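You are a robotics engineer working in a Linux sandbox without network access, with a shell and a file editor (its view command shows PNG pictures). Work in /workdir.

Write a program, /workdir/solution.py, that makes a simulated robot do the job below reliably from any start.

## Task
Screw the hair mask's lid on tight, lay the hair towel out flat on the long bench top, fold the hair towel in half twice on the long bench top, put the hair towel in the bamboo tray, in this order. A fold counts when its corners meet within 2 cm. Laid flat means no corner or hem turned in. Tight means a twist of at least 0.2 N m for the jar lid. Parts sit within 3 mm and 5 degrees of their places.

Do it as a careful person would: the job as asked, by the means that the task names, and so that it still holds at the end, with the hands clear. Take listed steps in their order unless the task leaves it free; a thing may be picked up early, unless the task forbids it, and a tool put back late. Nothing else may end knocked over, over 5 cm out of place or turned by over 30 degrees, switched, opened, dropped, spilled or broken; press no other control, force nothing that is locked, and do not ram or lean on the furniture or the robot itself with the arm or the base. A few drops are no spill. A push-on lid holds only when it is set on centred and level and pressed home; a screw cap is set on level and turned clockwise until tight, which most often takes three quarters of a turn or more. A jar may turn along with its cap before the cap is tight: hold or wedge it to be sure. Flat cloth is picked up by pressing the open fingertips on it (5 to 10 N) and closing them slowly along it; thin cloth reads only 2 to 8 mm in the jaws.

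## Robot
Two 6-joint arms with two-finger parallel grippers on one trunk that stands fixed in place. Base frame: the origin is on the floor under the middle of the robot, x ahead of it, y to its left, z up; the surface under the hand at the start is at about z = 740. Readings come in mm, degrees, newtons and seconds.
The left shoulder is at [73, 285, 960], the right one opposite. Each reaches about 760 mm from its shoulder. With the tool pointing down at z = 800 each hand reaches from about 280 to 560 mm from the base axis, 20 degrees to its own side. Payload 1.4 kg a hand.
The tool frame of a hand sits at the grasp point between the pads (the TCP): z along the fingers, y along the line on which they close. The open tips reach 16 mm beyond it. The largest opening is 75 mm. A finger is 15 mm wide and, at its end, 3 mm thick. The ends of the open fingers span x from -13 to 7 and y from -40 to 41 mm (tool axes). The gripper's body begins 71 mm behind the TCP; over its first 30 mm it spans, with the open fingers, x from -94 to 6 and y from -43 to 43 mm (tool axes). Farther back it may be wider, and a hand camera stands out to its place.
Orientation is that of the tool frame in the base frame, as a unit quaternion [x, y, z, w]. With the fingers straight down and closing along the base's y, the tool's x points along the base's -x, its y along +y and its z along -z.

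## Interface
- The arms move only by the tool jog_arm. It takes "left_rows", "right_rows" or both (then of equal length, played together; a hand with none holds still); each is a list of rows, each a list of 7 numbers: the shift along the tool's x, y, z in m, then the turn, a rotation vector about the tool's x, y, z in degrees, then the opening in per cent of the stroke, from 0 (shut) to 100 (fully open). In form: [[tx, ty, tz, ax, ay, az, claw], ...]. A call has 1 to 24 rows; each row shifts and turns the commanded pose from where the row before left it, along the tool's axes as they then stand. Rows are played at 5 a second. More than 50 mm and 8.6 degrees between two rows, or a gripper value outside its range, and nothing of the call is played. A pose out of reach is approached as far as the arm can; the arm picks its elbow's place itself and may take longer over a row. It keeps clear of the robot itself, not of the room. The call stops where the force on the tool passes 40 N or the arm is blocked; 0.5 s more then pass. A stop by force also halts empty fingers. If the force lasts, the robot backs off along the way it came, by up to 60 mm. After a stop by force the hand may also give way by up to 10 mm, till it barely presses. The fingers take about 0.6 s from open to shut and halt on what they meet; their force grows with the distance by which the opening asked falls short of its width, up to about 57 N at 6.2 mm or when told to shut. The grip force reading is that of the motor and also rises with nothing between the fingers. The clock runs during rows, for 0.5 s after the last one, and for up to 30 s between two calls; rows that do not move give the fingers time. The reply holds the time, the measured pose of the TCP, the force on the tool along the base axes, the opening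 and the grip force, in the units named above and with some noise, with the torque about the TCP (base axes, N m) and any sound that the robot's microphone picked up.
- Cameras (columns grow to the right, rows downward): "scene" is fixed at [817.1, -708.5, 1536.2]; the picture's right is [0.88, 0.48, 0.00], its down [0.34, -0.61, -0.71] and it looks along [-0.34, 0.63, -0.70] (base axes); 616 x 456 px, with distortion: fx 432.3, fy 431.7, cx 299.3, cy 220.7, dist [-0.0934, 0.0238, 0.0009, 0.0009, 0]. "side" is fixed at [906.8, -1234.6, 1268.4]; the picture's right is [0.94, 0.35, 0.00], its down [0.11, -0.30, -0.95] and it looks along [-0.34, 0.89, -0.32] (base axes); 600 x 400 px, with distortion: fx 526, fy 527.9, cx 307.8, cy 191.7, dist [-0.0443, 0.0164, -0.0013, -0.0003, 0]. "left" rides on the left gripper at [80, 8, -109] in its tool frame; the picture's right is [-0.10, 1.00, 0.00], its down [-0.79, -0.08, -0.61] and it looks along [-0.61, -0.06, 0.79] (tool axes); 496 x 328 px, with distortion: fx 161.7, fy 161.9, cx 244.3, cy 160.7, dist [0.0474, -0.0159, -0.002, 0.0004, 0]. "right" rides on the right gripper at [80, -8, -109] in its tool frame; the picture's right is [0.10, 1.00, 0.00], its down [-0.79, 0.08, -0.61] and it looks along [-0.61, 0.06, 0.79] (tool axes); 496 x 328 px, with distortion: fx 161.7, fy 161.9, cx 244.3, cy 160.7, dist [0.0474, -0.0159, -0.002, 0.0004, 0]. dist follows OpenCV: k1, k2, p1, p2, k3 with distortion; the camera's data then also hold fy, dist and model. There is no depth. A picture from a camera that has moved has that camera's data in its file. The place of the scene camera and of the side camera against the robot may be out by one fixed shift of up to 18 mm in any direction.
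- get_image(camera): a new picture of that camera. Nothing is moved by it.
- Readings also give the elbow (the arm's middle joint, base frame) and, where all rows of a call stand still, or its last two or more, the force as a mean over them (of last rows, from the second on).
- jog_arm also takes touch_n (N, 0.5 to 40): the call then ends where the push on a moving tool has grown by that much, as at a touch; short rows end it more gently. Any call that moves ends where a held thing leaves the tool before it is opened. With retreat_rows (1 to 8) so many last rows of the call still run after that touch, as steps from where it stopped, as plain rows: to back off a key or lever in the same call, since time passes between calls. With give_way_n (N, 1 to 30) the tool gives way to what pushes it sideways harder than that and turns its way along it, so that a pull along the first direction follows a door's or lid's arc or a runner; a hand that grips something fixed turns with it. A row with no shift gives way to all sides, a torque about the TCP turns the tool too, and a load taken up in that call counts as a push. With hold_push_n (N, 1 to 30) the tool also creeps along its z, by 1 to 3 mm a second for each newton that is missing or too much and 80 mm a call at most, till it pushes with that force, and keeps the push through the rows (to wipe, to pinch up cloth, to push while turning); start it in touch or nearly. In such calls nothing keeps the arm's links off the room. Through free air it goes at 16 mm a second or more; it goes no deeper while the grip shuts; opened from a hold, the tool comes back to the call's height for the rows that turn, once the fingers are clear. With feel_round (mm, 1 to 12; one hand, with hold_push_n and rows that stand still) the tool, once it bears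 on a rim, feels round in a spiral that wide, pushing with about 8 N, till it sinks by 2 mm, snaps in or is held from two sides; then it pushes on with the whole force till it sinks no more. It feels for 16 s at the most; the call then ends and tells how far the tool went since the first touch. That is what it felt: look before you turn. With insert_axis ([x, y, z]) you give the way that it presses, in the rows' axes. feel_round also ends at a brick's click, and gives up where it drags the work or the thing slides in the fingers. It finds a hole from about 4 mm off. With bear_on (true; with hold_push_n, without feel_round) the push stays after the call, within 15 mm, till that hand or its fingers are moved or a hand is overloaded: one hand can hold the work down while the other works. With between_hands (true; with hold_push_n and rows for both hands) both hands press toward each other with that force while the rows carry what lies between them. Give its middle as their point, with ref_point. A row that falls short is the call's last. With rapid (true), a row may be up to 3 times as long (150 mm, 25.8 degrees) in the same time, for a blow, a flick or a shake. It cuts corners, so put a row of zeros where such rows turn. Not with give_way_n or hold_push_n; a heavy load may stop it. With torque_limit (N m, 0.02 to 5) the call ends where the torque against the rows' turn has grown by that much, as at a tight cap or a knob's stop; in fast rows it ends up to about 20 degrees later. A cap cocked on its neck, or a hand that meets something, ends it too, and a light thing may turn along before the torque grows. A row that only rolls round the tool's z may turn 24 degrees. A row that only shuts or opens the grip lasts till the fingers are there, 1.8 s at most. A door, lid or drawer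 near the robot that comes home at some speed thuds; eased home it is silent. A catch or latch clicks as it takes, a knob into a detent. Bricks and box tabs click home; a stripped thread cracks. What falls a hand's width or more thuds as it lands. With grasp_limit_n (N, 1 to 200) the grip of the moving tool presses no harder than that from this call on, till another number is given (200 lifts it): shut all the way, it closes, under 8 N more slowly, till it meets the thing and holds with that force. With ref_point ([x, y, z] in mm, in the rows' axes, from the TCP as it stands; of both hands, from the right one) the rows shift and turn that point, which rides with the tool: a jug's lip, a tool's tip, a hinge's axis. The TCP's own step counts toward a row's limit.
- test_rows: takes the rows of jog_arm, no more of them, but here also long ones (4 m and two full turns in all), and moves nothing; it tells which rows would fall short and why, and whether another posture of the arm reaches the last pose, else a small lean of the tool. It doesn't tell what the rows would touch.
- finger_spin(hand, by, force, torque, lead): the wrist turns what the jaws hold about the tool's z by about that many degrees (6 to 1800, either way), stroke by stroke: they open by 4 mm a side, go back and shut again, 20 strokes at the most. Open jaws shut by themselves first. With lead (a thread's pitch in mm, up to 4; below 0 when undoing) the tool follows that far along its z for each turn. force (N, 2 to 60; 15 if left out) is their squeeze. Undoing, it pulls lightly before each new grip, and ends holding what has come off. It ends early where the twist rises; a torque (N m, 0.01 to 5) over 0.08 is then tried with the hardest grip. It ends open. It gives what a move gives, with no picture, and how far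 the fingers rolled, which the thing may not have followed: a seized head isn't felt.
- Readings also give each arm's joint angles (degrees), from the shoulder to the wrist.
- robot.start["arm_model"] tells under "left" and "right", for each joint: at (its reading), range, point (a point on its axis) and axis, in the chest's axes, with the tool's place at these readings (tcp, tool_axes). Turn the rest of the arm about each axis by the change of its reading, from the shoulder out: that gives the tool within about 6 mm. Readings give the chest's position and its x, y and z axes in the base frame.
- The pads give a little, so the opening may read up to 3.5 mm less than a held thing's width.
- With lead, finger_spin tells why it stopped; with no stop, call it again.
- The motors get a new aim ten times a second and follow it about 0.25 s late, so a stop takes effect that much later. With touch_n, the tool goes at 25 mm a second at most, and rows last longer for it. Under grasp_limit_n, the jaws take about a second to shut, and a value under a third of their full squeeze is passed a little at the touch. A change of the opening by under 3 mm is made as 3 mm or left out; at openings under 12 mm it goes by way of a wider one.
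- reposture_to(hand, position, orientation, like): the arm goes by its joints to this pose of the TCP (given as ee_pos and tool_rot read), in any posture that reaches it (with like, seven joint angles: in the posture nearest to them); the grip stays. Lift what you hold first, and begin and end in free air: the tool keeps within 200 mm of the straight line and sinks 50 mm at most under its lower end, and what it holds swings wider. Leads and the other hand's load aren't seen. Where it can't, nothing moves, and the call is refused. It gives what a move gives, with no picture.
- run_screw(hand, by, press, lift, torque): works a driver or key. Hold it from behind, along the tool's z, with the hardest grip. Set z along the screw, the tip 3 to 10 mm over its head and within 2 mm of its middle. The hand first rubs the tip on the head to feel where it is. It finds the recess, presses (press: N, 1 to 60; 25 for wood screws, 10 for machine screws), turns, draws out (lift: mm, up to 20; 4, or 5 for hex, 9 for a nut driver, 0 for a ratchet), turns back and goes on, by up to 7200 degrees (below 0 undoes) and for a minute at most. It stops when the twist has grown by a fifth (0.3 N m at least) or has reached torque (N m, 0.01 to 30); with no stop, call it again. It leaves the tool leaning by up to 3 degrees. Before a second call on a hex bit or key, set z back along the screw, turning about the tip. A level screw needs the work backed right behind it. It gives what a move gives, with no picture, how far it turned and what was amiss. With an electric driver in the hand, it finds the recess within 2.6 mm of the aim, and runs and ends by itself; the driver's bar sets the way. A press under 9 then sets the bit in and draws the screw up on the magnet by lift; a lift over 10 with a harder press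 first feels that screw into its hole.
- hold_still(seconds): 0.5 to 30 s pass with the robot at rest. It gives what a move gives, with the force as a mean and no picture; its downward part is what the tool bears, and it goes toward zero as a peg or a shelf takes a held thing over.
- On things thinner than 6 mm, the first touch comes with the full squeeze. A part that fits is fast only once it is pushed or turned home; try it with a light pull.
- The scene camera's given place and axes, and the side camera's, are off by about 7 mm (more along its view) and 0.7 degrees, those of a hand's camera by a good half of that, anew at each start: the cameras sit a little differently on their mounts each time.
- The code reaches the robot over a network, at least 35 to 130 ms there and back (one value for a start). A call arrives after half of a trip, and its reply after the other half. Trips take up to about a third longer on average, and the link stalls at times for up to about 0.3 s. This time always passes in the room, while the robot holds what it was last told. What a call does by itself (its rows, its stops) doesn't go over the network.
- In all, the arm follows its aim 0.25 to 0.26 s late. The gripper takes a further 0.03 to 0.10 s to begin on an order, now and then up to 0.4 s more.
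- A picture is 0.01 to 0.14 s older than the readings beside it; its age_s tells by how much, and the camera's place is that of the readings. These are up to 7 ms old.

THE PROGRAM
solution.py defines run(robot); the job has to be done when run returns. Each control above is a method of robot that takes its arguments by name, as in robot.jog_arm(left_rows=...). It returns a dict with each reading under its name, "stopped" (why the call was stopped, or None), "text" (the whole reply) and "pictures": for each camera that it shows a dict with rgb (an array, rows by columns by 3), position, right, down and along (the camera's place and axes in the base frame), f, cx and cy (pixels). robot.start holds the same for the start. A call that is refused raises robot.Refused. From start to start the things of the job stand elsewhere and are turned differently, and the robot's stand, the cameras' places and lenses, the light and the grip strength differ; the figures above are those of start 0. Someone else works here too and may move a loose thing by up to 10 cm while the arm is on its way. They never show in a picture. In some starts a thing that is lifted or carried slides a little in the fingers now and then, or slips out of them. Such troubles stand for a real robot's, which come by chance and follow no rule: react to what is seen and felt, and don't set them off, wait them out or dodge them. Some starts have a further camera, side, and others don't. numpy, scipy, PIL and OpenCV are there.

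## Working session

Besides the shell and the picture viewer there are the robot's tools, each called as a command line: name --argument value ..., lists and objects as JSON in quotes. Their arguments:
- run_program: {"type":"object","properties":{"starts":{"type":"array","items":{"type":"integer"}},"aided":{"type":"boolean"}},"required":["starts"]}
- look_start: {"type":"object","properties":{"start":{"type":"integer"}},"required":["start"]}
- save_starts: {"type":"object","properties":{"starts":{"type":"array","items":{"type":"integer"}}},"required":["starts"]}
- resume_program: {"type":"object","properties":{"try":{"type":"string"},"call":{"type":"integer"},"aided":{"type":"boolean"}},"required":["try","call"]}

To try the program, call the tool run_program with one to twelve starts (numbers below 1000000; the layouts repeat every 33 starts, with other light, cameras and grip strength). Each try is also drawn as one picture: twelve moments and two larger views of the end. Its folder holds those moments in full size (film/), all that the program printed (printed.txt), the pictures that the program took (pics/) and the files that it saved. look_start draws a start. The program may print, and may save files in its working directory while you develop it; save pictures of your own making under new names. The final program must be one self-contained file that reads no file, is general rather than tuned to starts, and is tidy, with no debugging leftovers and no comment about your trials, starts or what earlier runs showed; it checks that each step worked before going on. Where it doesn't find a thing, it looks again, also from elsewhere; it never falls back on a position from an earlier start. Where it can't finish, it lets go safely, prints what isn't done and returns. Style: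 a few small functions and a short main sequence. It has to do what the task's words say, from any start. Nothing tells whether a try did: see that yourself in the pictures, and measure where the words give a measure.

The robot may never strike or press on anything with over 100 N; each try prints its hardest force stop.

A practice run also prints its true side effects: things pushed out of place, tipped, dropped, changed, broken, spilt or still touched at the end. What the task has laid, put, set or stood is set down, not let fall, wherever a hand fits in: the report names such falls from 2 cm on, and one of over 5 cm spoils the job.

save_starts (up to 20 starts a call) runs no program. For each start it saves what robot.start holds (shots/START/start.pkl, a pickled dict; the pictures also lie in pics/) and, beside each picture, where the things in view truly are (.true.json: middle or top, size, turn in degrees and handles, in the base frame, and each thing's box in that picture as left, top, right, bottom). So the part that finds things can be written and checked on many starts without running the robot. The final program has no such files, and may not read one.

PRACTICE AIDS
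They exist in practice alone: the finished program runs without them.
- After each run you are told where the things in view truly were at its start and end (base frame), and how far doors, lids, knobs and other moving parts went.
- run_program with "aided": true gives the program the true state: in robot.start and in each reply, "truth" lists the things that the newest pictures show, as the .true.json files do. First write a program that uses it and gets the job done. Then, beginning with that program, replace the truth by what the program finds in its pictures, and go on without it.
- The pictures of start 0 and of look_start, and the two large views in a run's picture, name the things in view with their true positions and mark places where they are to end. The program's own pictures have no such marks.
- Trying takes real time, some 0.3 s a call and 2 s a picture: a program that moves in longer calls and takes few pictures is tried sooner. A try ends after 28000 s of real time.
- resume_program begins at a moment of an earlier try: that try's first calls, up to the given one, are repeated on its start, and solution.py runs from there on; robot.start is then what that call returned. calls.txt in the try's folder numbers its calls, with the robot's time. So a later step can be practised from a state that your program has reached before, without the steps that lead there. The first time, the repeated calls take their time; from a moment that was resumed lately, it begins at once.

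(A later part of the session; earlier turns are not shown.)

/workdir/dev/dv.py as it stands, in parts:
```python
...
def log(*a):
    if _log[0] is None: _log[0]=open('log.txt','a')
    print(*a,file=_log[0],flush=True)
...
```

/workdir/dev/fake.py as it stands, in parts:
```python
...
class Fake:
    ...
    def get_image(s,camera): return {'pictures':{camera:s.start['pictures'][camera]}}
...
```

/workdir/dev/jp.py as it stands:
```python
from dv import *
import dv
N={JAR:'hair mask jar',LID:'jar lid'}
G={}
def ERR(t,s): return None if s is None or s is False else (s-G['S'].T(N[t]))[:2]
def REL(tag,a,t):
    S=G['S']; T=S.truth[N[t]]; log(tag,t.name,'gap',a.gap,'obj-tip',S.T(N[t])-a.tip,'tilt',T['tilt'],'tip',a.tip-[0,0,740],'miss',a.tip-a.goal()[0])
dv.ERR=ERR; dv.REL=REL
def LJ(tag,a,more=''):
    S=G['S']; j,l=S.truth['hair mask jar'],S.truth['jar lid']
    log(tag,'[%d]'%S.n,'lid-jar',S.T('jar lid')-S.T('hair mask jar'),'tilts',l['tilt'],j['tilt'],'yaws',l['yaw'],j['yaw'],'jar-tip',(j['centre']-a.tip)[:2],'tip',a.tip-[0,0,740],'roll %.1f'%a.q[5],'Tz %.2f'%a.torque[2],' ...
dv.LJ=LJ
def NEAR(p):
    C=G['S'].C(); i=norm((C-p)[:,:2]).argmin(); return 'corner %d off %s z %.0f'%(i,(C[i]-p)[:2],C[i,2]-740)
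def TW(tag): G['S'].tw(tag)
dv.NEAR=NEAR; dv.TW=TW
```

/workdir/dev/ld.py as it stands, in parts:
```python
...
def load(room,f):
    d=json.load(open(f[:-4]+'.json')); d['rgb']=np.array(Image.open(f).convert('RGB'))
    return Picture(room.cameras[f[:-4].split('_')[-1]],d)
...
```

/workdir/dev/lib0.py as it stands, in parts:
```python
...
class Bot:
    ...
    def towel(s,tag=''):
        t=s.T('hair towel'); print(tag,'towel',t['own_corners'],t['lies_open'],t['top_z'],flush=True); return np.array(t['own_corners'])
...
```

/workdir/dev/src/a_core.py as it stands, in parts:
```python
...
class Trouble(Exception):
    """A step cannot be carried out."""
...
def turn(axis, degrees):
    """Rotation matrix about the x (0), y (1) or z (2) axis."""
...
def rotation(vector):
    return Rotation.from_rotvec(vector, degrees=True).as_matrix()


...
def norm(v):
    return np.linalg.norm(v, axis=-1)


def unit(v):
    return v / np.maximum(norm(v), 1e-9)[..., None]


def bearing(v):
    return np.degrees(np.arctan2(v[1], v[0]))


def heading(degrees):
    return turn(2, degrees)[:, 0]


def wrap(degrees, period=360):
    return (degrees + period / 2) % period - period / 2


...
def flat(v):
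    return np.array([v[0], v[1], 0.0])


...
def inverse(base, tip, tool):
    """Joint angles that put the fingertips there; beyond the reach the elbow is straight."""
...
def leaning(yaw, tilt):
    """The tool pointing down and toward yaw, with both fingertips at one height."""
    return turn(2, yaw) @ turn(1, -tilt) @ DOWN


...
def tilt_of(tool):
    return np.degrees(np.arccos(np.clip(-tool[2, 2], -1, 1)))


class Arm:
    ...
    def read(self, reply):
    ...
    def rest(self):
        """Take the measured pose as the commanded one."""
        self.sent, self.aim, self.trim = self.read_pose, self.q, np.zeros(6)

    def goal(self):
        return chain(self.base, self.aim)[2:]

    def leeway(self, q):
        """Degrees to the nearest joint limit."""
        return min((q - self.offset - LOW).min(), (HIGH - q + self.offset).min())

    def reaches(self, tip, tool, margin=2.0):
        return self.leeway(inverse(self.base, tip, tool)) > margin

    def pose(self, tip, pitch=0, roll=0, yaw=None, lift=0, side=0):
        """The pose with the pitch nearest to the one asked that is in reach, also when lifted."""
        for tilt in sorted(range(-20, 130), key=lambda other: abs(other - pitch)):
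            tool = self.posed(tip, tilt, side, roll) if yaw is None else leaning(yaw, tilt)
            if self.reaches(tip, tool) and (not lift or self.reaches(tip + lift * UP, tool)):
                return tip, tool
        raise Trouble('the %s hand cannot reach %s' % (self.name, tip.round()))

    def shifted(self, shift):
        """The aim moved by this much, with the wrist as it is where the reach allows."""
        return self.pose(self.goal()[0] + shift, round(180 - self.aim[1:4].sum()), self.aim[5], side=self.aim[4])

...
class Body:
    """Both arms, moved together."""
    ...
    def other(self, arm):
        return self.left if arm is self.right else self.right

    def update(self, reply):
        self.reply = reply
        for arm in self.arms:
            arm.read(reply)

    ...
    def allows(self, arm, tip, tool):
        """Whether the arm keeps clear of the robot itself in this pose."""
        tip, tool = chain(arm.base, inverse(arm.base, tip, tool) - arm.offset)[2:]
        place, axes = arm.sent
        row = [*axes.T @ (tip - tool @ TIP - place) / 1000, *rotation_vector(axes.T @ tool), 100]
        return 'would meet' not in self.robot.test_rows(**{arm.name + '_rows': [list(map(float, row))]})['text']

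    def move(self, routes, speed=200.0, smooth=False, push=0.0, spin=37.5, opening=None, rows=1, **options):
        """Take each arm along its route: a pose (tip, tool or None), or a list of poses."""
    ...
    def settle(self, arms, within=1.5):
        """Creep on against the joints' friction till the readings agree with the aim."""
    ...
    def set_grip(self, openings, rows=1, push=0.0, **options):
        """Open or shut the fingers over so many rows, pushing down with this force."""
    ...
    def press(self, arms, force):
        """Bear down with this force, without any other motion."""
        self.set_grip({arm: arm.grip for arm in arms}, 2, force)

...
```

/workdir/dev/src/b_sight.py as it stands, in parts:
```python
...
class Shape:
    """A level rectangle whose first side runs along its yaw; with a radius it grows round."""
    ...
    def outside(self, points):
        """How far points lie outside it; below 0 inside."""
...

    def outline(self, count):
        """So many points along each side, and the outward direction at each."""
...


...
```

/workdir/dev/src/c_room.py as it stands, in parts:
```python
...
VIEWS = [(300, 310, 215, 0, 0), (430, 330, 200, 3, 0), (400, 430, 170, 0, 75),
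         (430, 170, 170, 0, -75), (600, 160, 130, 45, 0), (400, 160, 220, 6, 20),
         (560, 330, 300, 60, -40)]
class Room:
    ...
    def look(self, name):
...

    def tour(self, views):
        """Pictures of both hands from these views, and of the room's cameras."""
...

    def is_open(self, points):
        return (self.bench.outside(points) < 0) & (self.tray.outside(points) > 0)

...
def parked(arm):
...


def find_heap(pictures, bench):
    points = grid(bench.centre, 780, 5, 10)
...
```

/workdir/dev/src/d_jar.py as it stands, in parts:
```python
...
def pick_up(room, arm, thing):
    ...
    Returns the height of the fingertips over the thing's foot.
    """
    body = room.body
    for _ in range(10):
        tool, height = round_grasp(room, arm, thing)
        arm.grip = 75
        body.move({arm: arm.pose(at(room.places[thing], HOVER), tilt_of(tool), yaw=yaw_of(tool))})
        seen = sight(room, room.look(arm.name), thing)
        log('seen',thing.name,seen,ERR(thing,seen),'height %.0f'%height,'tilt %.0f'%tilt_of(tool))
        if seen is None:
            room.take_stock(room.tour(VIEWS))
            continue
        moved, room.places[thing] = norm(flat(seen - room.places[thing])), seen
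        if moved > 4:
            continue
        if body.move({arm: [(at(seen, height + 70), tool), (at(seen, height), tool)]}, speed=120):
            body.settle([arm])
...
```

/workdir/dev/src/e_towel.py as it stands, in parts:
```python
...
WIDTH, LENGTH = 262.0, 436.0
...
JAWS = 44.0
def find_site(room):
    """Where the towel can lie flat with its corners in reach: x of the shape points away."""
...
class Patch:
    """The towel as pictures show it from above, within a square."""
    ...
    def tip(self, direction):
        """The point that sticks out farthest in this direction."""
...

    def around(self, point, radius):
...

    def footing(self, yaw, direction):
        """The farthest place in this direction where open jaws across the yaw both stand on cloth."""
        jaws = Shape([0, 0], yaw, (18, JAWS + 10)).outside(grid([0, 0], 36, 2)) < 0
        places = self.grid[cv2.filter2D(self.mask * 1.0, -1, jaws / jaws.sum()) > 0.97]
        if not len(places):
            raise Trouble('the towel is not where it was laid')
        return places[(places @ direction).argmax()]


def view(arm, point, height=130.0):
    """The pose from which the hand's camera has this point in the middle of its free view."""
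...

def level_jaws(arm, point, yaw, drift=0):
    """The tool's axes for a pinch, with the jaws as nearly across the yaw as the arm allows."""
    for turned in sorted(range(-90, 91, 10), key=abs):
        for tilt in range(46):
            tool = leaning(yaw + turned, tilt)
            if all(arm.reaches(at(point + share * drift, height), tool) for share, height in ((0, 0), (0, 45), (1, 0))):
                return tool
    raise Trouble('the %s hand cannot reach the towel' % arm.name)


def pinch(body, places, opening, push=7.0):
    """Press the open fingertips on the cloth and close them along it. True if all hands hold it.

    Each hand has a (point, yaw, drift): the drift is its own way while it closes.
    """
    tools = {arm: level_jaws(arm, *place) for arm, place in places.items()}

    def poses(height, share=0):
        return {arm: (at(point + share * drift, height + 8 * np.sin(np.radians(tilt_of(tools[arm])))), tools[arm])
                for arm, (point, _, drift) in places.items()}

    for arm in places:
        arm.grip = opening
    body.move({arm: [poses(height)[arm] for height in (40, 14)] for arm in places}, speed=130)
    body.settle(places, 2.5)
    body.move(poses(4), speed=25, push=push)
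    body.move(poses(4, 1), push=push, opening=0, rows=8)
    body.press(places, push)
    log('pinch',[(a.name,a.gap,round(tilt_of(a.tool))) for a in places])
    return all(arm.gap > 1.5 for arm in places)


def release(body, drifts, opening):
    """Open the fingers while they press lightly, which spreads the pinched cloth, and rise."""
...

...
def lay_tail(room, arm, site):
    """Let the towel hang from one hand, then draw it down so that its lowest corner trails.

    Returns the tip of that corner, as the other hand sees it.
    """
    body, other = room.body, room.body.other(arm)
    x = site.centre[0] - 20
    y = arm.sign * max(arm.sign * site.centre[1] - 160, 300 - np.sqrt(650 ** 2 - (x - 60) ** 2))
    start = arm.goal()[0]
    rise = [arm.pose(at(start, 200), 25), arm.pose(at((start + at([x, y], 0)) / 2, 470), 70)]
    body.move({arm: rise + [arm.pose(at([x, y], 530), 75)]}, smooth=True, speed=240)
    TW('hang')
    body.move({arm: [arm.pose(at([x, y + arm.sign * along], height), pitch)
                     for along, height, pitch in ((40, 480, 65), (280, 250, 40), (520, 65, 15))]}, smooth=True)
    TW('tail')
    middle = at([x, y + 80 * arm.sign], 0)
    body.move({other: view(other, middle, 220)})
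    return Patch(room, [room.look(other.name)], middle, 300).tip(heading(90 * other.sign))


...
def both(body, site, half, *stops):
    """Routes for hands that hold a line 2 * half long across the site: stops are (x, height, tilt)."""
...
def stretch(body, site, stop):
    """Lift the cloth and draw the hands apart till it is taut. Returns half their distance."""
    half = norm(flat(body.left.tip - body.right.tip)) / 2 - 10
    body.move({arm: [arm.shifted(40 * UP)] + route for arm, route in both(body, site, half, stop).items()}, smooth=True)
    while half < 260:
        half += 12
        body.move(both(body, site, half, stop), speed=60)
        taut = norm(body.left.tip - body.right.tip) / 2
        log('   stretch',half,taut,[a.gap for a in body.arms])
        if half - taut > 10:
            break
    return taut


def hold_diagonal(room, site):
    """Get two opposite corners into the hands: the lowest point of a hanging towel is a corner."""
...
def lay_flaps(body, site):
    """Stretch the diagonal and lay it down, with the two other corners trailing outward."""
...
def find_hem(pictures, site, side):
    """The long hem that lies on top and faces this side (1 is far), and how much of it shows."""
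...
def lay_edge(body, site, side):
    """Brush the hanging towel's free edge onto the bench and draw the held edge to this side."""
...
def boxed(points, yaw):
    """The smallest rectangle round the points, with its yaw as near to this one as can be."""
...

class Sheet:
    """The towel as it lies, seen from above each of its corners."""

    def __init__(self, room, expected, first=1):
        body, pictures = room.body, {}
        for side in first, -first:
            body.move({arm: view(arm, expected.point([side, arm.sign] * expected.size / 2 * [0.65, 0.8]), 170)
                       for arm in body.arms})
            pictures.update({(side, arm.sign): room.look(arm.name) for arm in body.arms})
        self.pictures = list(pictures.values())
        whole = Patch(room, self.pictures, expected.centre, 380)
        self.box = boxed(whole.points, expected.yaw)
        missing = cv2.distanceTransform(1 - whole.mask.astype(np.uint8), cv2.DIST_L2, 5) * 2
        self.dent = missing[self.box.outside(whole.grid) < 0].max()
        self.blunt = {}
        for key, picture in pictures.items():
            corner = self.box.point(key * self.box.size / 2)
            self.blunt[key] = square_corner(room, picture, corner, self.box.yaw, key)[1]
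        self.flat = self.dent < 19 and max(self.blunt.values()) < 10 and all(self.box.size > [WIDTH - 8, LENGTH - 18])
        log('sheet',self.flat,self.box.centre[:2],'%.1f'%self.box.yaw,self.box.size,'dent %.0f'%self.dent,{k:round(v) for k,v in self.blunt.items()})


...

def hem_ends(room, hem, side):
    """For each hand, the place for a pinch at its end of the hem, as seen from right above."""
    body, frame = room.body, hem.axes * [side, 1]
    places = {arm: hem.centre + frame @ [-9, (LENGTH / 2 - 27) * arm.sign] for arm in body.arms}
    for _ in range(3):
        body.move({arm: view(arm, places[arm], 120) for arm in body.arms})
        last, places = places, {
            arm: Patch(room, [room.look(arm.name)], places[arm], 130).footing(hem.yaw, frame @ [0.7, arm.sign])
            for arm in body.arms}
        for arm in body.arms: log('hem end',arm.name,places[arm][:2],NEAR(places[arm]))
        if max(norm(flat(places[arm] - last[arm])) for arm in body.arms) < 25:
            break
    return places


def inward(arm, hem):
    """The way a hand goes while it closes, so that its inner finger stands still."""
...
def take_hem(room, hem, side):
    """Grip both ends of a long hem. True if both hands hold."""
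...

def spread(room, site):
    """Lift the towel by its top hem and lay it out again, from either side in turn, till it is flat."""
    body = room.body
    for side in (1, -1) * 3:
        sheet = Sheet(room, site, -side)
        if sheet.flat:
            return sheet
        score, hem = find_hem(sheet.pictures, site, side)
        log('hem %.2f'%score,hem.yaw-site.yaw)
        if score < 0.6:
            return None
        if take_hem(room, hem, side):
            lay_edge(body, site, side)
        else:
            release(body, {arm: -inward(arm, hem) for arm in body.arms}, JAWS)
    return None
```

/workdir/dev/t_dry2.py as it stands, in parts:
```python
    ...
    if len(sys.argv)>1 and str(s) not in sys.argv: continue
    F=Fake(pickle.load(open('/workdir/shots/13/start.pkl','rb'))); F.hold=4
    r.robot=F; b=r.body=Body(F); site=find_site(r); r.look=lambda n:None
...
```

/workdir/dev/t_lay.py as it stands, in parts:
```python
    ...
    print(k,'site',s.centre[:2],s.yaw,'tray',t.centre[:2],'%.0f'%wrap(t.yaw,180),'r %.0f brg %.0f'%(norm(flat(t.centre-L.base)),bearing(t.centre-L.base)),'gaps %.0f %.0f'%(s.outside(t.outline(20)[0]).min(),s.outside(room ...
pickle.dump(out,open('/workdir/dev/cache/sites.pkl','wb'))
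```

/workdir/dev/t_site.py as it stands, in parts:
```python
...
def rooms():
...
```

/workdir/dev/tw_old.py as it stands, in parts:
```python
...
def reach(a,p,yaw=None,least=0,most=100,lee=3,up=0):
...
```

```bash
cd /workdir; python - <<'E'
import re
p='dev/src/e_towel.py'; s=open(p).read()

s=s.replace('''def level_jaws(arm, point, yaw, drift=0):
    """The tool's axes for a pinch, with the jaws as nearly across the yaw as the arm allows."""
    for turned in sorted(range(-90, 91, 10), key=abs):
        for tilt in range(46):
            tool = leaning(yaw + turned, tilt)
            if all(arm.reaches(at(point + share * drift, height), tool) for share, height in ((0, 0), (0, 45), (1, 0))):
                return tool
    raise Trouble('the %s hand cannot reach the towel' % arm.name)
''','''def least_tilt(arm, point, yaw, drift=0):
    """How far the hand must tilt to come down on the point, and drift from it, with its jaws across the yaw."""
    places = at(point, 0), at(point, 45), at(point + drift, 0)
    return next((tilt for tilt in range(46) if all(arm.reaches(p, leaning(yaw, tilt)) for p in places)), np.inf)


def level_jaws(arm, point, yaw, drift=0):
    """The tool's axes for a pinch, with the jaws as nearly across the yaw as the arm allows."""
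    for turned in sorted(range(-90, 91, 10), key=abs):
        tilt = least_tilt(arm, point, yaw + turned, drift)
        if tilt < np.inf:
            return leaning(yaw + turned, tilt)
    raise Trouble('the %s hand cannot reach the towel' % arm.name)
''')
s=s.replace('''    body.move(poses(4), speed=25, push=push)
''','''    body.move(poses(4), speed=25, push=push)
    HOOK(places)
''')
s=s.replace('''    return all(arm.gap > 1.5 for arm in places)

''','''    return all(map(has_cloth, places))


def has_cloth(arm):
    return arm.grip == 0 and arm.gap > 1.5


def carry(body, routes, speed=120):
    """Move hands that hold the towel, and make sure that they still do."""
    if not body.move(routes, speed, smooth=True):
        raise Trouble('a hand met something')
    if not all(map(has_cloth, routes)):
        raise Trouble('the towel slipped out of the fingers')

''')
a=s.index('class Sheet:'); b=s.index('def hem_ends')
s=s[:a]+'''def outline(room, pictures, expected):
    """The rectangle that the towel fills, and the depth of the deepest dent in it."""
    patch = Patch(room, pictures, expected.centre, expected.size[1] / 2 + 160)
    if not len(patch.points):
        raise Trouble('the towel is not where it was laid')
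    box = boxed(patch.points, expected.yaw)
    missing = cv2.distanceTransform(1 - patch.mask.astype(np.uint8), cv2.DIST_L2, 5) * 2
    return box, missing[box.outside(patch.grid) < 0].max()


def bluntness(room, picture, box, key):
    """How much of the tip is missing at the corner key = (far or near, left or right)."""
    patch = Patch(room, [picture], box.point(key * box.size / 2), 160, 4)
    if not len(patch.points):
        return np.inf
    near = patch.around(patch.tip(box.axes @ key), 100)
    square = boxed(near, box.yaw)
    return norm((near - square.point(key * (square.size + 2) / 2))[:, :2]).min()


class Sheet:
    """The towel as it lies, seen from above each of its corners."""

    def __init__(self, room, expected, first=1):
        body, pictures = room.body, {}
        for side in first, -first:
            body.move({arm: view(arm, expected.point([side, arm.sign] * expected.size / 2 * [0.65, 0.8]), 170)
                       for arm in body.arms})
            pictures.update({(side, arm.sign): room.look(arm.name) for arm in body.arms})
        self.pictures = list(pictures.values())
        self.box, dent = outline(room, self.pictures, expected)
        blunt = max(bluntness(room, picture, self.box, key) for key, picture in pictures.items())
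        self.flat = dent < 19 and blunt < 10 and all(self.box.size > [WIDTH - 8, LENGTH - 18])
        log('sheet',self.flat,self.box.centre[:2],'%.1f'%self.box.yaw,self.box.size,'dent %.0f blunt %.0f'%(dent,blunt)); TW('   ')


'''+s[b:]
a=s.index('def spread(room, site):')
s=s[:a]+'''def lay_flat(room, site):
    """Open the towel, then lift it by its top hem and lay it out, from either side in turn, till it is flat."""
    body = room.body
    hold_diagonal(room, site)
    lay_flaps(body, site)
    for side in (1, -1) * 3:
        sheet = Sheet(room, site, -side)
        if sheet.flat:
            return sheet.box
        score, hem = find_hem(sheet.pictures, site, side)
        log('hem %.2f'%score,hem.yaw-site.yaw)
        if score < 0.6:
            break
        if take_hem(room, hem, side):
            lay_edge(body, site, side)
        else:
            release(body, {arm: -inward(arm, hem) for arm in body.arms}, JAWS)
    raise Trouble('the towel does not come to lie flat')
'''
# held moves are checked
s=s.replace("body.move({arm: rise + [arm.pose(at([x, y], 530), 75)]}, smooth=True, speed=240)","carry(body, {arm: rise + [arm.pose(at([x, y], 530), 75)]}, 240)")
s=s.replace("body.move({arm: [arm.shifted(40 * UP)] + route for arm, route in both(body, site, half, stop).items()}, smooth=True)","carry(body, {arm: [arm.shifted(40 * UP)] + route for arm, route in both(body, site, half, stop).items()}, 200)")
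open(p,'w').write(s)
E
cat > dev/src/f_fold.py <<'E'


# ----------------------------------------------------------------- the folds

INSET = 13.0
FLAP = 23.0
GRIP_DEPTH = 58.0


def leaned(arm, point, tool, toward, least=0):
    """The pose with the fingers swung toward this side by the least angle that the arm reaches."""
    for lean in range(least, least + 76, 2):
        swung = rotation(lean * np.cross(toward, UP)) @ tool
        if arm.reaches(point, swung):
            return point, swung
    raise Trouble('the %s hand cannot reach %s' % (arm.name, point.round()))


def towel_end(room, arm, box, side):
    """The near edge, the far edge and the hem at one end of the box, in its axes, as the hand sees them."""
    patch = Patch(room, [room.look(arm.name)], box.point([0, side * box.size[1] / 2]), 220, 4)
    across, along = ((patch.points - box.centre) @ box.axes * [1, side]).T
    if len(along) < 300:
        raise Trouble('the towel is not where it was laid')
    near, far = np.percentile(across[along > np.percentile(along, 99.5) - 40], [0.3, 99.7])
    hem = np.median([along[abs(across - line) < 6].max(initial=0) for line in np.linspace(near, far, 11)[1:-1]])
    return near, far, side * hem


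def jaws_lengthwise(arm, box):
    """The tilt and the yaw for a pinch at the middle of the hand's short hem, with the jaws along that hem."""
    point = box.point([0, arm.sign * (LENGTH / 2 - INSET)])
    choices = [(least_tilt(arm, point, yaw), yaw) for yaw in (box.yaw - 90, box.yaw + 90)]
    return min(choices, key=lambda choice: choice[0] + abs(wrap(choice[1] - bearing(point - arm.base))) / 10)


def draw_nearer(room, box):
    """Pull the flat towel toward the robot, if the middles of its short hems are hard to reach."""
    body = room.body
    for way in range(0, 61, 5):
        nearer = Shape(box.point([-way, 0]), box.yaw, box.size)
        if max(jaws_lengthwise(arm, nearer)[0] for arm in body.arms) <= 25:
            break
    if not way:
        return box
    log('draw nearer',way)
    hem, shift = Shape(box.point([-WIDTH / 2, 0]), box.yaw), -(way + 12) * box.axes[:, 0]
    if take_hem(room, hem, -1):
        carry(body, {arm: [arm.shifted(share * shift + 12 * UP) for share in (0.3, 1)] for arm in body.arms}, 60)
    release(body, {arm: -inward(arm, hem) for arm in body.arms}, JAWS)
    TW('drawn')
    return Shape(box.centre + shift, box.yaw, box.size)


def strip_place(room, box):
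    """Where the towel is to lie after its first fold: near, and with room for a hand at either end."""
    things = (room.tray.outline(20)[0], 45), (room.board.outline(12)[0], 15), (room.places[JAR][None], 90)

    def cost(strip):
        total = norm(strip.centre - box.point([-55, 0]))
        total += sum(6 * max(gap - strip.outside(points).min(), 0) for points, gap in things)
        for arm in room.body.arms:
            end = strip.point([-WIDTH / 4, arm.sign * LENGTH / 2])
            total += 4 * max(345 - end[0], 0) + 3 * max(norm(flat(end - arm.base)) - 460, 0)
        return total

    return min((Shape(box.point([x, y]), box.yaw, (WIDTH / 2, LENGTH))
                for x in range(-100, 41, 5) for y in range(-60, 61, 5)), key=cost)


def pinch_midline(room, box):
    """Pinch the middle of each short hem, anew till the camera shows as much cloth on both sides."""
    body, bias = room.body, {arm: 0.0 for arm in room.body.arms}
    yaws = {arm: jaws_lengthwise(arm, box)[1] for arm in bias}
    points = {arm: box.point([0, arm.sign * (LENGTH / 2 - INSET)]) for arm in bias}
    for attempt in range(4):
        for arm in bias:
            arm.grip = 40
        body.move({arm: (at(points[arm], 40), level_jaws(arm, points[arm], yaws[arm])) for arm in bias})
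        for arm in bias:
            near, far, hem = towel_end(room, arm, box, arm.sign)
            points[arm] = box.point([(near + far) / 2 + bias[arm], hem - arm.sign * INSET])
            log('  hover',arm.name,'%.0f %.0f mid %.1f hem %.0f'%(near,far,(near+far)/2,hem))
        G['hook']=lambda arm: towel_end(room, arm, box, arm.sign); G['box']=box
        pinch(body, {arm: (points[arm], yaws[arm], np.zeros(3)) for arm in bias}, 40)
        G['hook']=None
        for arm in list(bias):
            near, far, hem = towel_end(room, arm, box, arm.sign)
            excess = near + far - 2 * (arm.tip - box.centre) @ box.axes[:, 0] + 4
            log('  pinched',arm.name,'%.0f %.0f hem %.0f'%(near,far,hem),'excess %.1f'%excess,'gap',arm.gap)
            bias[arm] += excess / 2
            if has_cloth(arm) and abs(excess) < 7 + 2 * attempt:
                del bias[arm]
        LOC(box,'pinched')
        if not bias:
            return
        release(body, {arm: np.zeros(3) for arm in bias}, 40)
    raise Trouble('the towel could not be pinched at its middle')


def check_folded(room, arms, expected, what):
    """Look at the folded towel. Returns its rectangle, if that is as neat and as large as it should be."""
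    room.body.move({arm: view(arm, expected.point([0, arm.sign * 120 * (len(arms) - 1)]), 170) for arm in arms})
    box, dent = outline(room, [room.look(arm.name) for arm in arms], expected)
    log('CHECK',what,box.size,'dent %.0f'%dent,'at',(box.centre-expected.centre)@expected.axes,'%.1f'%(box.yaw-expected.yaw)); LOC(box,what); PAIRS(box)
    if dent > 30 or any(abs(box.size - expected.size - [8, 0]) > 30):
        raise Trouble('the corners do not meet after ' + what)
    return box


def fold_lengthwise(room, box):
    """Lift the towel by its midline and lay it down so that both halves trail. Returns the strip."""
    body, strip = room.body, strip_place(room, box)
    box = draw_nearer(room, box)
    pinch_midline(room, box)
    half = (body.left.tip - body.right.tip) @ box.axes[:, 1] / 2 + 3
    start = Shape((body.left.tip + body.right.tip) / 2, box.yaw)
    crease = Shape(strip.point([-WIDTH / 4, 0]), box.yaw)
    tools = {arm: arm.goal()[1] for arm in body.arms}

    def routes(*stops):
        return {arm: [leaned(arm, at(line.point([x, half * arm.sign]), height), tools[arm], box.axes[:, 0], lean)
                      for line, x, height, lean in stops] for arm in body.arms}

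    carry(body, routes((start, 0, 50, 0), (start, 20, 150, 15), (crease, 210, 150, 25)))
    LOC(box,'up')
    body.move(routes((crease, 200, 132, 25), (crease, 100, 100, 40)), speed=100)
    body.move(routes((crease, 60, 70, 45), (crease, 20, 25, 45), (crease, 0, 16, 45)), speed=100)
    body.settle(body.arms)
    LOC(box,'over')
    body.set_grip({arm: 22 for arm in body.arms}, 4)
    body.move({arm: (arm.goal()[0] - 55 * arm.goal()[1][:, 2], None) for arm in body.arms}, speed=100)
    return check_folded(room, body.arms, strip, 'the first fold')


def straddle(room, arm, box, side, tool, depth, thickness):
    """Grip all the layers at one end of the box: one finger pins them while the other sweeps their hems up.

    Returns how far the fingers are from the far edge.
    """
    body, outward = room.body, side * box.axes[:, 1]
    end = box.point([box.size[0] / 2 - GRIP_DEPTH, side * box.size[1] / 2])
    arm.grip = min(depth + 18, 75)
    for _ in range(4):
        body.move({arm: arm.pose(at(end - 10 * outward - 35 * box.axes[:, 0], 75), tilt_of(tool), yaw=box.yaw)})
        near, far, hem = towel_end(room, arm, box, side)
        last, end = end, box.point([far - GRIP_DEPTH, hem])
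        log('  end',arm.name,'%.0f %.0f hem %.0f'%(near,far,hem))
        if norm(end - last) < 25:
            break

    def pose(gap, height=thickness):
        lean = min(np.degrees(np.arcsin(min((thickness + 1.5) / gap, 1))), 30)
        swung = rotation(lean * np.cross(-outward, UP)) @ tool
        span = swung[:, 1] * np.sign(swung[:, 1] @ outward)
        return at(end - depth * outward, height + 8 * np.sin(np.radians(tilt_of(tool)))) + gap / 2 * span, swung

    body.move({arm: [pose(arm.grip, 60), pose(arm.grip, thickness + 24)]}, speed=120)
    body.settle([arm], 2.0)
    body.move({arm: pose(arm.grip)}, speed=25, push=6)
    LOC(box,'down')
    for gap, opening in (50, 50), (32, 32), (18, 0):
        body.move({arm: pose(gap)}, push=6, opening=opening, rows=5)
    body.press([arm], 5)
    LOC(box,'straddled'); PIC(arm)
    return far - (arm.tip - box.centre) @ box.axes[:, 0]


def fold_across(room, strip, side):
    """Carry one end of the strip over onto the end on this side. Returns the packet."""
    body, along = room.body, side * strip.axes[:, 1]
    start, way = strip.centre - 190 * along, 390 * along
    arm = min(body.arms, key=lambda arm: least_tilt(arm, start, strip.yaw, way))
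    tool = level_jaws(arm, start, strip.yaw, way)
    body.move({body.other(arm): parked(body.other(arm))})
    inside = straddle(room, arm, strip, -side, tool, 42, 5)
    start = arm.goal()[0]

    def route(*stops):
        return {arm: [arm.pose(at(start + share * way, height), tilt_of(tool), yaw=strip.yaw) for share, height in stops]}

    carry(body, route((0.02, 30), (0.12, 90), (0.45, 150), (0.6, 135)))
    near, far, hem = towel_end(room, arm, strip, side)
    log('  dest %.0f %.0f hem %.0f'%(near,far,hem),'inside %.0f'%inside,'tilt %.0f'%tilt_of(tool)); LOC(strip,'up')
    way = strip.point([far - inside, hem - side * FLAP]) - start
    carry(body, route((0.82, 100), (0.96, 45), (1, 22)))
    body.settle([arm])
    LOC(strip,'over')
    body.set_grip({arm: 50}, 6)
    body.move(route((1, 80)), speed=100)
    LOC(strip,'risen')
    expected = Shape(strip.point([far - WIDTH / 4, hem - side * LENGTH / 4]), strip.yaw, (WIDTH / 2, LENGTH / 2))
    return check_folded(room, [arm], expected, 'the second fold')


def tray_way(room, arm, tool, outward):
    """The poses that draw the hanging packet down into the tray, its open end outward, and where it then lies."""
    tray, choices = room.tray, []
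    axis = bearing(tray.centre - arm.base) + wrap(tray.yaw - bearing(tray.centre - arm.base), 180)
    for turned, shift in itertools.product(range(-12, 13, 4), range(-20, 21, 10)):
        ahead = heading(axis + turned)
        held = turn(2, axis + turned - bearing(outward)) @ tool
        centre = tray.centre + shift * heading(axis)
        stops = (-124, 235), (-124, 187), (-69, 160), (1, 95), (41, 36), (56, 20), (83, 20), (83, 110)
        try:
            poses = [leaned(arm, at(centre + x * ahead, height), held, ahead) for x, height in stops]
        except Trouble:
            continue
        cost = abs(turned) + abs(shift) / 3 + poses[-2][1][:, 2] @ ahead * 30 + max(240 - norm(flat(poses[0][0] - arm.base)), 0)
        choices.append((cost, poses, Shape(centre, axis + turned - 90, (WIDTH / 2, LENGTH / 2))))
    if not choices:
        raise Trouble('the tray is out of reach')
    return min(choices, key=lambda choice: choice[0])[1:]


def put_in_tray(room, packet, side):
    """Lift the packet by its open end and lay it in the tray."""
    body, outward = room.body, side * packet.axes[:, 1]
    arm = min(body.arms, key=lambda arm: norm(room.tray.centre - arm.base))
    body.move({body.other(arm): parked(body.other(arm)), arm: view(arm, room.tray.centre, 220)})
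    room.find_tray([room.look(arm.name)])
    straddle(room, arm, packet, side, level_jaws(arm, packet.centre + 100 * outward, packet.yaw, -50 * outward), 62, 10)
    start, tool = arm.goal()
    carry(body, {arm: [leaned(arm, at(start - back * outward, height), tool, unit(flat(start - arm.base)))
                       for back, height in ((2, 30), (16, 120), (36, 235))]})
    LOC(packet,'up'); PIC(arm)
    poses, place = tray_way(room, arm, tool, outward)
    carry(body, {arm: poses[0]})
    LOC(place,'above'); PIC(arm)
    carry(body, {arm: poses[1:-2]}, 100)
    body.settle([arm])
    LOC(place,'over')
    body.move({arm: poses[-2]}, opening=70, rows=8)
    body.move({arm: poses[-1]}, speed=100)
    box = check_folded(room, [arm], place, 'the way to the tray')
    if room.tray.outside(box.outline(8)[0]).max() > 0:
        raise Trouble('the towel hangs over the rim of the tray')
E
cat > dev/src/g_main.py <<'E'


# ------------------------------------------------------------------- the job

def withdraw(room):
    """Lower whatever the hands hold till it rests, let go and take the hands away."""
    body = room.body
    for arm in body.arms:
        arm.rest()
    holders = [arm for arm in body.arms if has_cloth(arm)]
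    if holders:
        body.move({arm: arm.pose(at(arm.tip, 40), 10) for arm in holders}, speed=100)
    body.set_grip({arm: 56 for arm in body.arms}, 3)
    body.move({arm: [arm.shifted(60 * UP), parked(arm)] for arm in body.arms})


def tidy_towel(room):
    sheet = lay_flat(room, find_site(room))
    log('FLAT',G['S'].n)
    side = np.sign((room.tray.centre - sheet.centre) @ sheet.axes[:, 1])
    strip = fold_lengthwise(room, sheet)
    log('FOLD1',G['S'].n)
    packet = fold_across(room, strip, side)
    log('FOLD2',G['S'].n)
    put_in_tray(room, packet, side)
    log('TRAY',G['S'].n)


def attempt(room, step, tries):
    """Do a step; after any trouble let go, look at the bench anew and begin it again."""
    for _ in range(tries):
        try:
            return step(room)
        except Trouble as trouble:
            log('TROUBLE',G['S'].n,trouble); TW('   ')
            last = trouble
            withdraw(room)
            room.look_round()
    raise last
E
python - <<'E'
p='/workdir/dev/src/c_room.py'; s=open(p).read()
s=s.replace('''    def is_open(self''','''    def look_round(self):
        pictures = self.tour(VIEWS[1::2])
        self.find_tray(pictures)
        self.heap = find_heap(pictures, self.bench)

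    def find_tray(self, pictures):
        tray = find_tray(pictures, self.bench)
        log('tray',None if tray is None else (tray.centre[:2],tray.yaw),'was',self.tray.centre[:2],self.tray.yaw)
        self.tray = tray or self.tray

    def is_open(self''')
open(p,'w').write(s)
E
cat >> dev/jp.py <<'E'
dv.G=G
def LOC(box,tag):
    S=G['S']; L=np.c_[(S.C()-box.centre)@box.axes,S.C()[:,2]-740]
    log('   ',tag,'[%d]'%S.n,' '.join('(%d,%d,%d)'%tuple(c.round()) for c in L),'top',S.truth['hair towel']['top_z']-740,'tips',*[np.r_[(a.tip-box.centre)@box.axes,a.tip[2]-740,a.gap].round() for a in G['b'].arms if a.tip[2]<940 or a.grip==0])
def PAIRS(box):
    C=G['S'].C(); D=norm(C[:,None]-C[None]); log('    PAIRS 01 %.0f 23 %.0f | 03 %.0f 12 %.0f | all %.0f'%(D[0,1],D[2,3],D[0,3],D[1,2],D.max()),'open',G['S'].truth['hair towel']['lies_open'])
def PIC(a): G['S'].get_image(camera=a.name)
def HOOK(places):
    if G.get('hook'):
        for a in places:
            n,f,h=G['hook'](a); box=G['box']; log('  touch',a.name,'%.0f %.0f hem %.0f'%(n,f,h),'excess %.1f'%(n+f-2*(a.tip-box.centre)@box.axes[:,0]+4))
dv.LOC,dv.PAIRS,dv.PIC,dv.HOOK=LOC,PAIRS,PIC,HOOK
E
cat > dev/t_reach.py <<'E'
"""reach of the folds and the carry on every layout, on the kinematic stand-in with ideal sight"""
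from t_site import *; from fake import Fake; import dv,pickle,traceback
for n in 'log LOC PAIRS PIC HOOK TW'.split(): setattr(dv,n,lambda *a:None)
dv.G={}
sites=pickle.load(open('/workdir/dev/cache/sites.pkl','rb'))
st=pickle.load(open('/workdir/shots/13/start.pkl','rb'))
dv.towel_end=lambda room,arm,box,side:(-box.size[0]/2-2*(arm.grip==0),box.size[0]/2-2*(arm.grip==0),side*box.size[1]/2)
dv.outline=lambda room,p,e:(e,0)
dv.hem_ends=lambda room,hem,side:{a:hem.centre+hem.axes*[side,1]@[-9,191*a.sign] for a in room.body.arms}
want=list(map(int,sys.argv[2:])); dx=float(sys.argv[1])
for k,r in rooms():
    if want and k not in want: continue
    F=Fake(st); F.hold=4; r.body=b=Body(F); r.look=lambda n:None; r.find_tray=lambda p:None; r.robot=F
    c,y=sites[k]; box=Shape(c+dx*heading(y),y,(WIDTH,LENGTH)); out=[]; rec=[]
    play=b.play
    def spy(paths,**o):
        for a,p in paths.items(): rec.extend((a,q) for q,g in p)
        return play(paths,**o)
    b.play=spy
    dv.log=lambda *a: out.append('draw %d'%a[1]) if a[0]=='draw nearer' else out.append(a[2]) if a[0].startswith('  dest') else None
    try:
        b.move({a:view(a,box.point([0,170*a.sign]),170) for a in b.arms}); rec.clear()
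        s=fold_lengthwise(r,box); out.append('strip %s tray %.0f board %.0f'%(((s.centre-box.centre)@box.axes).round(),s.outside(r.tray.outline(20)[0]).min(),s.outside(r.board.outline(20)[0]).min()))
        p=fold_across(r,s,1); n=len(rec)
        tw=dv.tray_way
        def t2(*a):
            P,pl=tw(*a); out.append('turned %.0f shift %.0f r0 %.0f x0 %.0f lean %.0f roll %.0f'%(wrap(pl.yaw+90-r.tray.yaw,180),(pl.centre-r.tray.centre)@pl.axes[:,1],norm(flat(P[0][0]-b.left.base)),P[0][0][0],np.degrees(np.arcsin(P[-2][1][:,2]@pl.axes[:,1])),inverse(b.left.base,*P[0])[5])); return P,pl
        dv.tray_way=t2
        try: put_in_tray(r,p,1)
        finally: dv.tray_way=tw
        out.append('leeway %.1f t %.0f'%(min(a.leeway(q) for a,q in rec),F.t))
    except Trouble as e: out.append('TROUBLE %s in %s'%(e,[f.name for f in traceback.extract_tb(e.__traceback__)][1:3]))
    print(k,*out,flush=True)
E
export OMP_NUM_THREADS=1 OPENBLAS_NUM_THREADS=1; time python dev/t_reach.py 10
```

```text
0 strip [-25. -10.] tray 73 board 79 tilt 9 turned 0 shift 0 r0 253 x0 313 lean -12 roll -80 leeway 1.9 t 117
1 strip [-25. -10.] tray 68 board 75 TROUBLE the right hand cannot reach [ 551. -283.  742.] in ['fold_across', 'straddle']
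2 draw 30 strip [-55. -20.] tray 48 board 24 tilt 28 turned 0 shift 0 r0 303 x0 363 lean -2 roll -73 leeway 2.4 t 132
3 strip [-15.   5.] tray 46 board 74 TROUBLE the right hand cannot reach [ 586. -384.  798.] in ['fold_across', 'straddle']
4 strip [20. 10.] tray 45 board 122 TROUBLE the right hand cannot reach [ 588. -379.  798.] in ['fold_across', 'straddle']
5 strip [-45.  -5.] tray 60 board 48 tilt 12 turned 0 shift 0 r0 258 x0 317 lean -12 roll -67 leeway -0.7 t 131
6 strip [ 20. -10.] tray 68 board 123 TROUBLE the right hand cannot reach [ 618. -315.  799.] in ['fold_across', 'straddle']
7 strip [-10.  -5.] tray 55 board 77 TROUBLE the right hand cannot reach [ 618. -326.  799.] in ['fold_across', 'straddle']
8 strip [-10.  -5.] tray 61 board 94 tilt 3 turned 0 shift 20 r0 244 x0 300 lean -14 roll -68 leeway 2.2 t 116
9 strip [-45.   0.] tray 51 board 16 TROUBLE the right hand cannot reach [ 565. -392.  797.] in ['fold_across', 'straddle']
10 strip [10.  5.] tray 107 board 16 tilt 0 TROUBLE the left hand cannot reach [448. 481. 746.] in ['put_in_tray', 'straddle']
11 strip [-25.  -5.] tray 95 board 66 TROUBLE the right hand cannot reach [ 588. -299.  798.] in ['fold_across', 'straddle']
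12 strip [-55.  -0.] tray 94 board 34 TROUBLE the right hand cannot reach [ 562. -353.  797.] in ['fold_across', 'straddle']
13 strip [-55.  -0.] tray 85 board 32 TROUBLE the right hand cannot reach [ 546. -321.  742.] in ['fold_across', 'straddle']
14 strip [-40. -10.] tray 89 board 65 tilt 12 turned 0 shift 0 r0 286 x0 341 lean -8 roll -93 leeway 0.7 t 133
15 strip [-30.  -5.] tray 49 board 77 TROUBLE the right hand cannot reach [ 552. -280.  743.] in ['fold_across', 'straddle']
16 strip [-10.  -5.] tray 68 board 94 TROUBLE the right hand cannot reach [ 588. -307.  798.] in ['fold_across', 'straddle']
17 strip [ -0. -10.] tray 53 board 120 tilt 0 turned 0 shift 20 r0 199 x0 241 lean -22 roll -68 leeway 2.2 t 117
18 strip [ 15. -10.] tray 46 board 107 TROUBLE the right hand cannot reach [ 488. -452.  742.] in ['fold_across', 'straddle']
19 strip [-25.  -5.] tray 85 board 80 TROUBLE the right hand cannot reach [ 588. -292.  798.] in ['fold_across', 'straddle']
20 draw 5 strip [-55.  -0.] tray 80 board 31 tilt 8 turned 0 shift 0 r0 332 x0 391 lean 2 roll -94 leeway -0.9 t 148
21 strip [-30. -10.] tray 91 board 69 TROUBLE the right hand cannot reach [ 586. -271.  798.] in ['fold_across', 'straddle']
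22 strip [15.  0.] tray 54 board 119 TROUBLE the right hand cannot reach [ 558. -420.  797.] in ['fold_across', 'straddle']
23 strip [-30.  -5.] tray 74 board 76 tilt 11 turned 0 shift 0 r0 255 x0 314 lean -12 roll -80 leeway -1.1 t 118
24 strip [-5.  0.] tray 70 board 91 TROUBLE the right hand cannot reach [ 590. -328.  798.] in ['fold_across', 'straddle']
25 strip [ -5. -15.] tray 77 board 99 TROUBLE the right hand cannot reach [ 558. -364.  797.] in ['fold_across', 'straddle']
26 strip [-25.  -5.] tray 93 board 83 tilt 9 turned 4 shift 0 r0 309 x0 360 lean -8 roll -110 leeway 1.7 t 118
27 strip [-5.  0.] tray 54 board 99 tilt 0 turned 0 shift 10 r0 242 x0 284 lean -16 roll -65 leeway 1.9 t 116
28 strip [-45.  -0.] tray 71 board 47 tilt 6 turned 0 shift 0 r0 237 x0 294 lean -18 roll -98 leeway 2.1 t 118
29 strip [ -5. -15.] tray 63 board 102 TROUBLE the right hand cannot reach [ 558. -350.  797.] in ['fold_across', 'straddle']
30 strip [20.  5.] tray 51 board 120 TROUBLE the right hand cannot reach [ 618. -344.  799.] in ['fold_across', 'straddle']
31 strip [-30. -10.] tray 97 board 72 TROUBLE the right hand cannot reach [ 586. -264.  798.] in ['fold_across', 'straddle']
32 strip [-25. -10.] tray 85 board 76 TROUBLE the right hand cannot reach [ 559. -317.  797.] in ['fold_across', 'straddle']
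real	0m14.407s
user	0m14.157s
sys	0m0.107s
```

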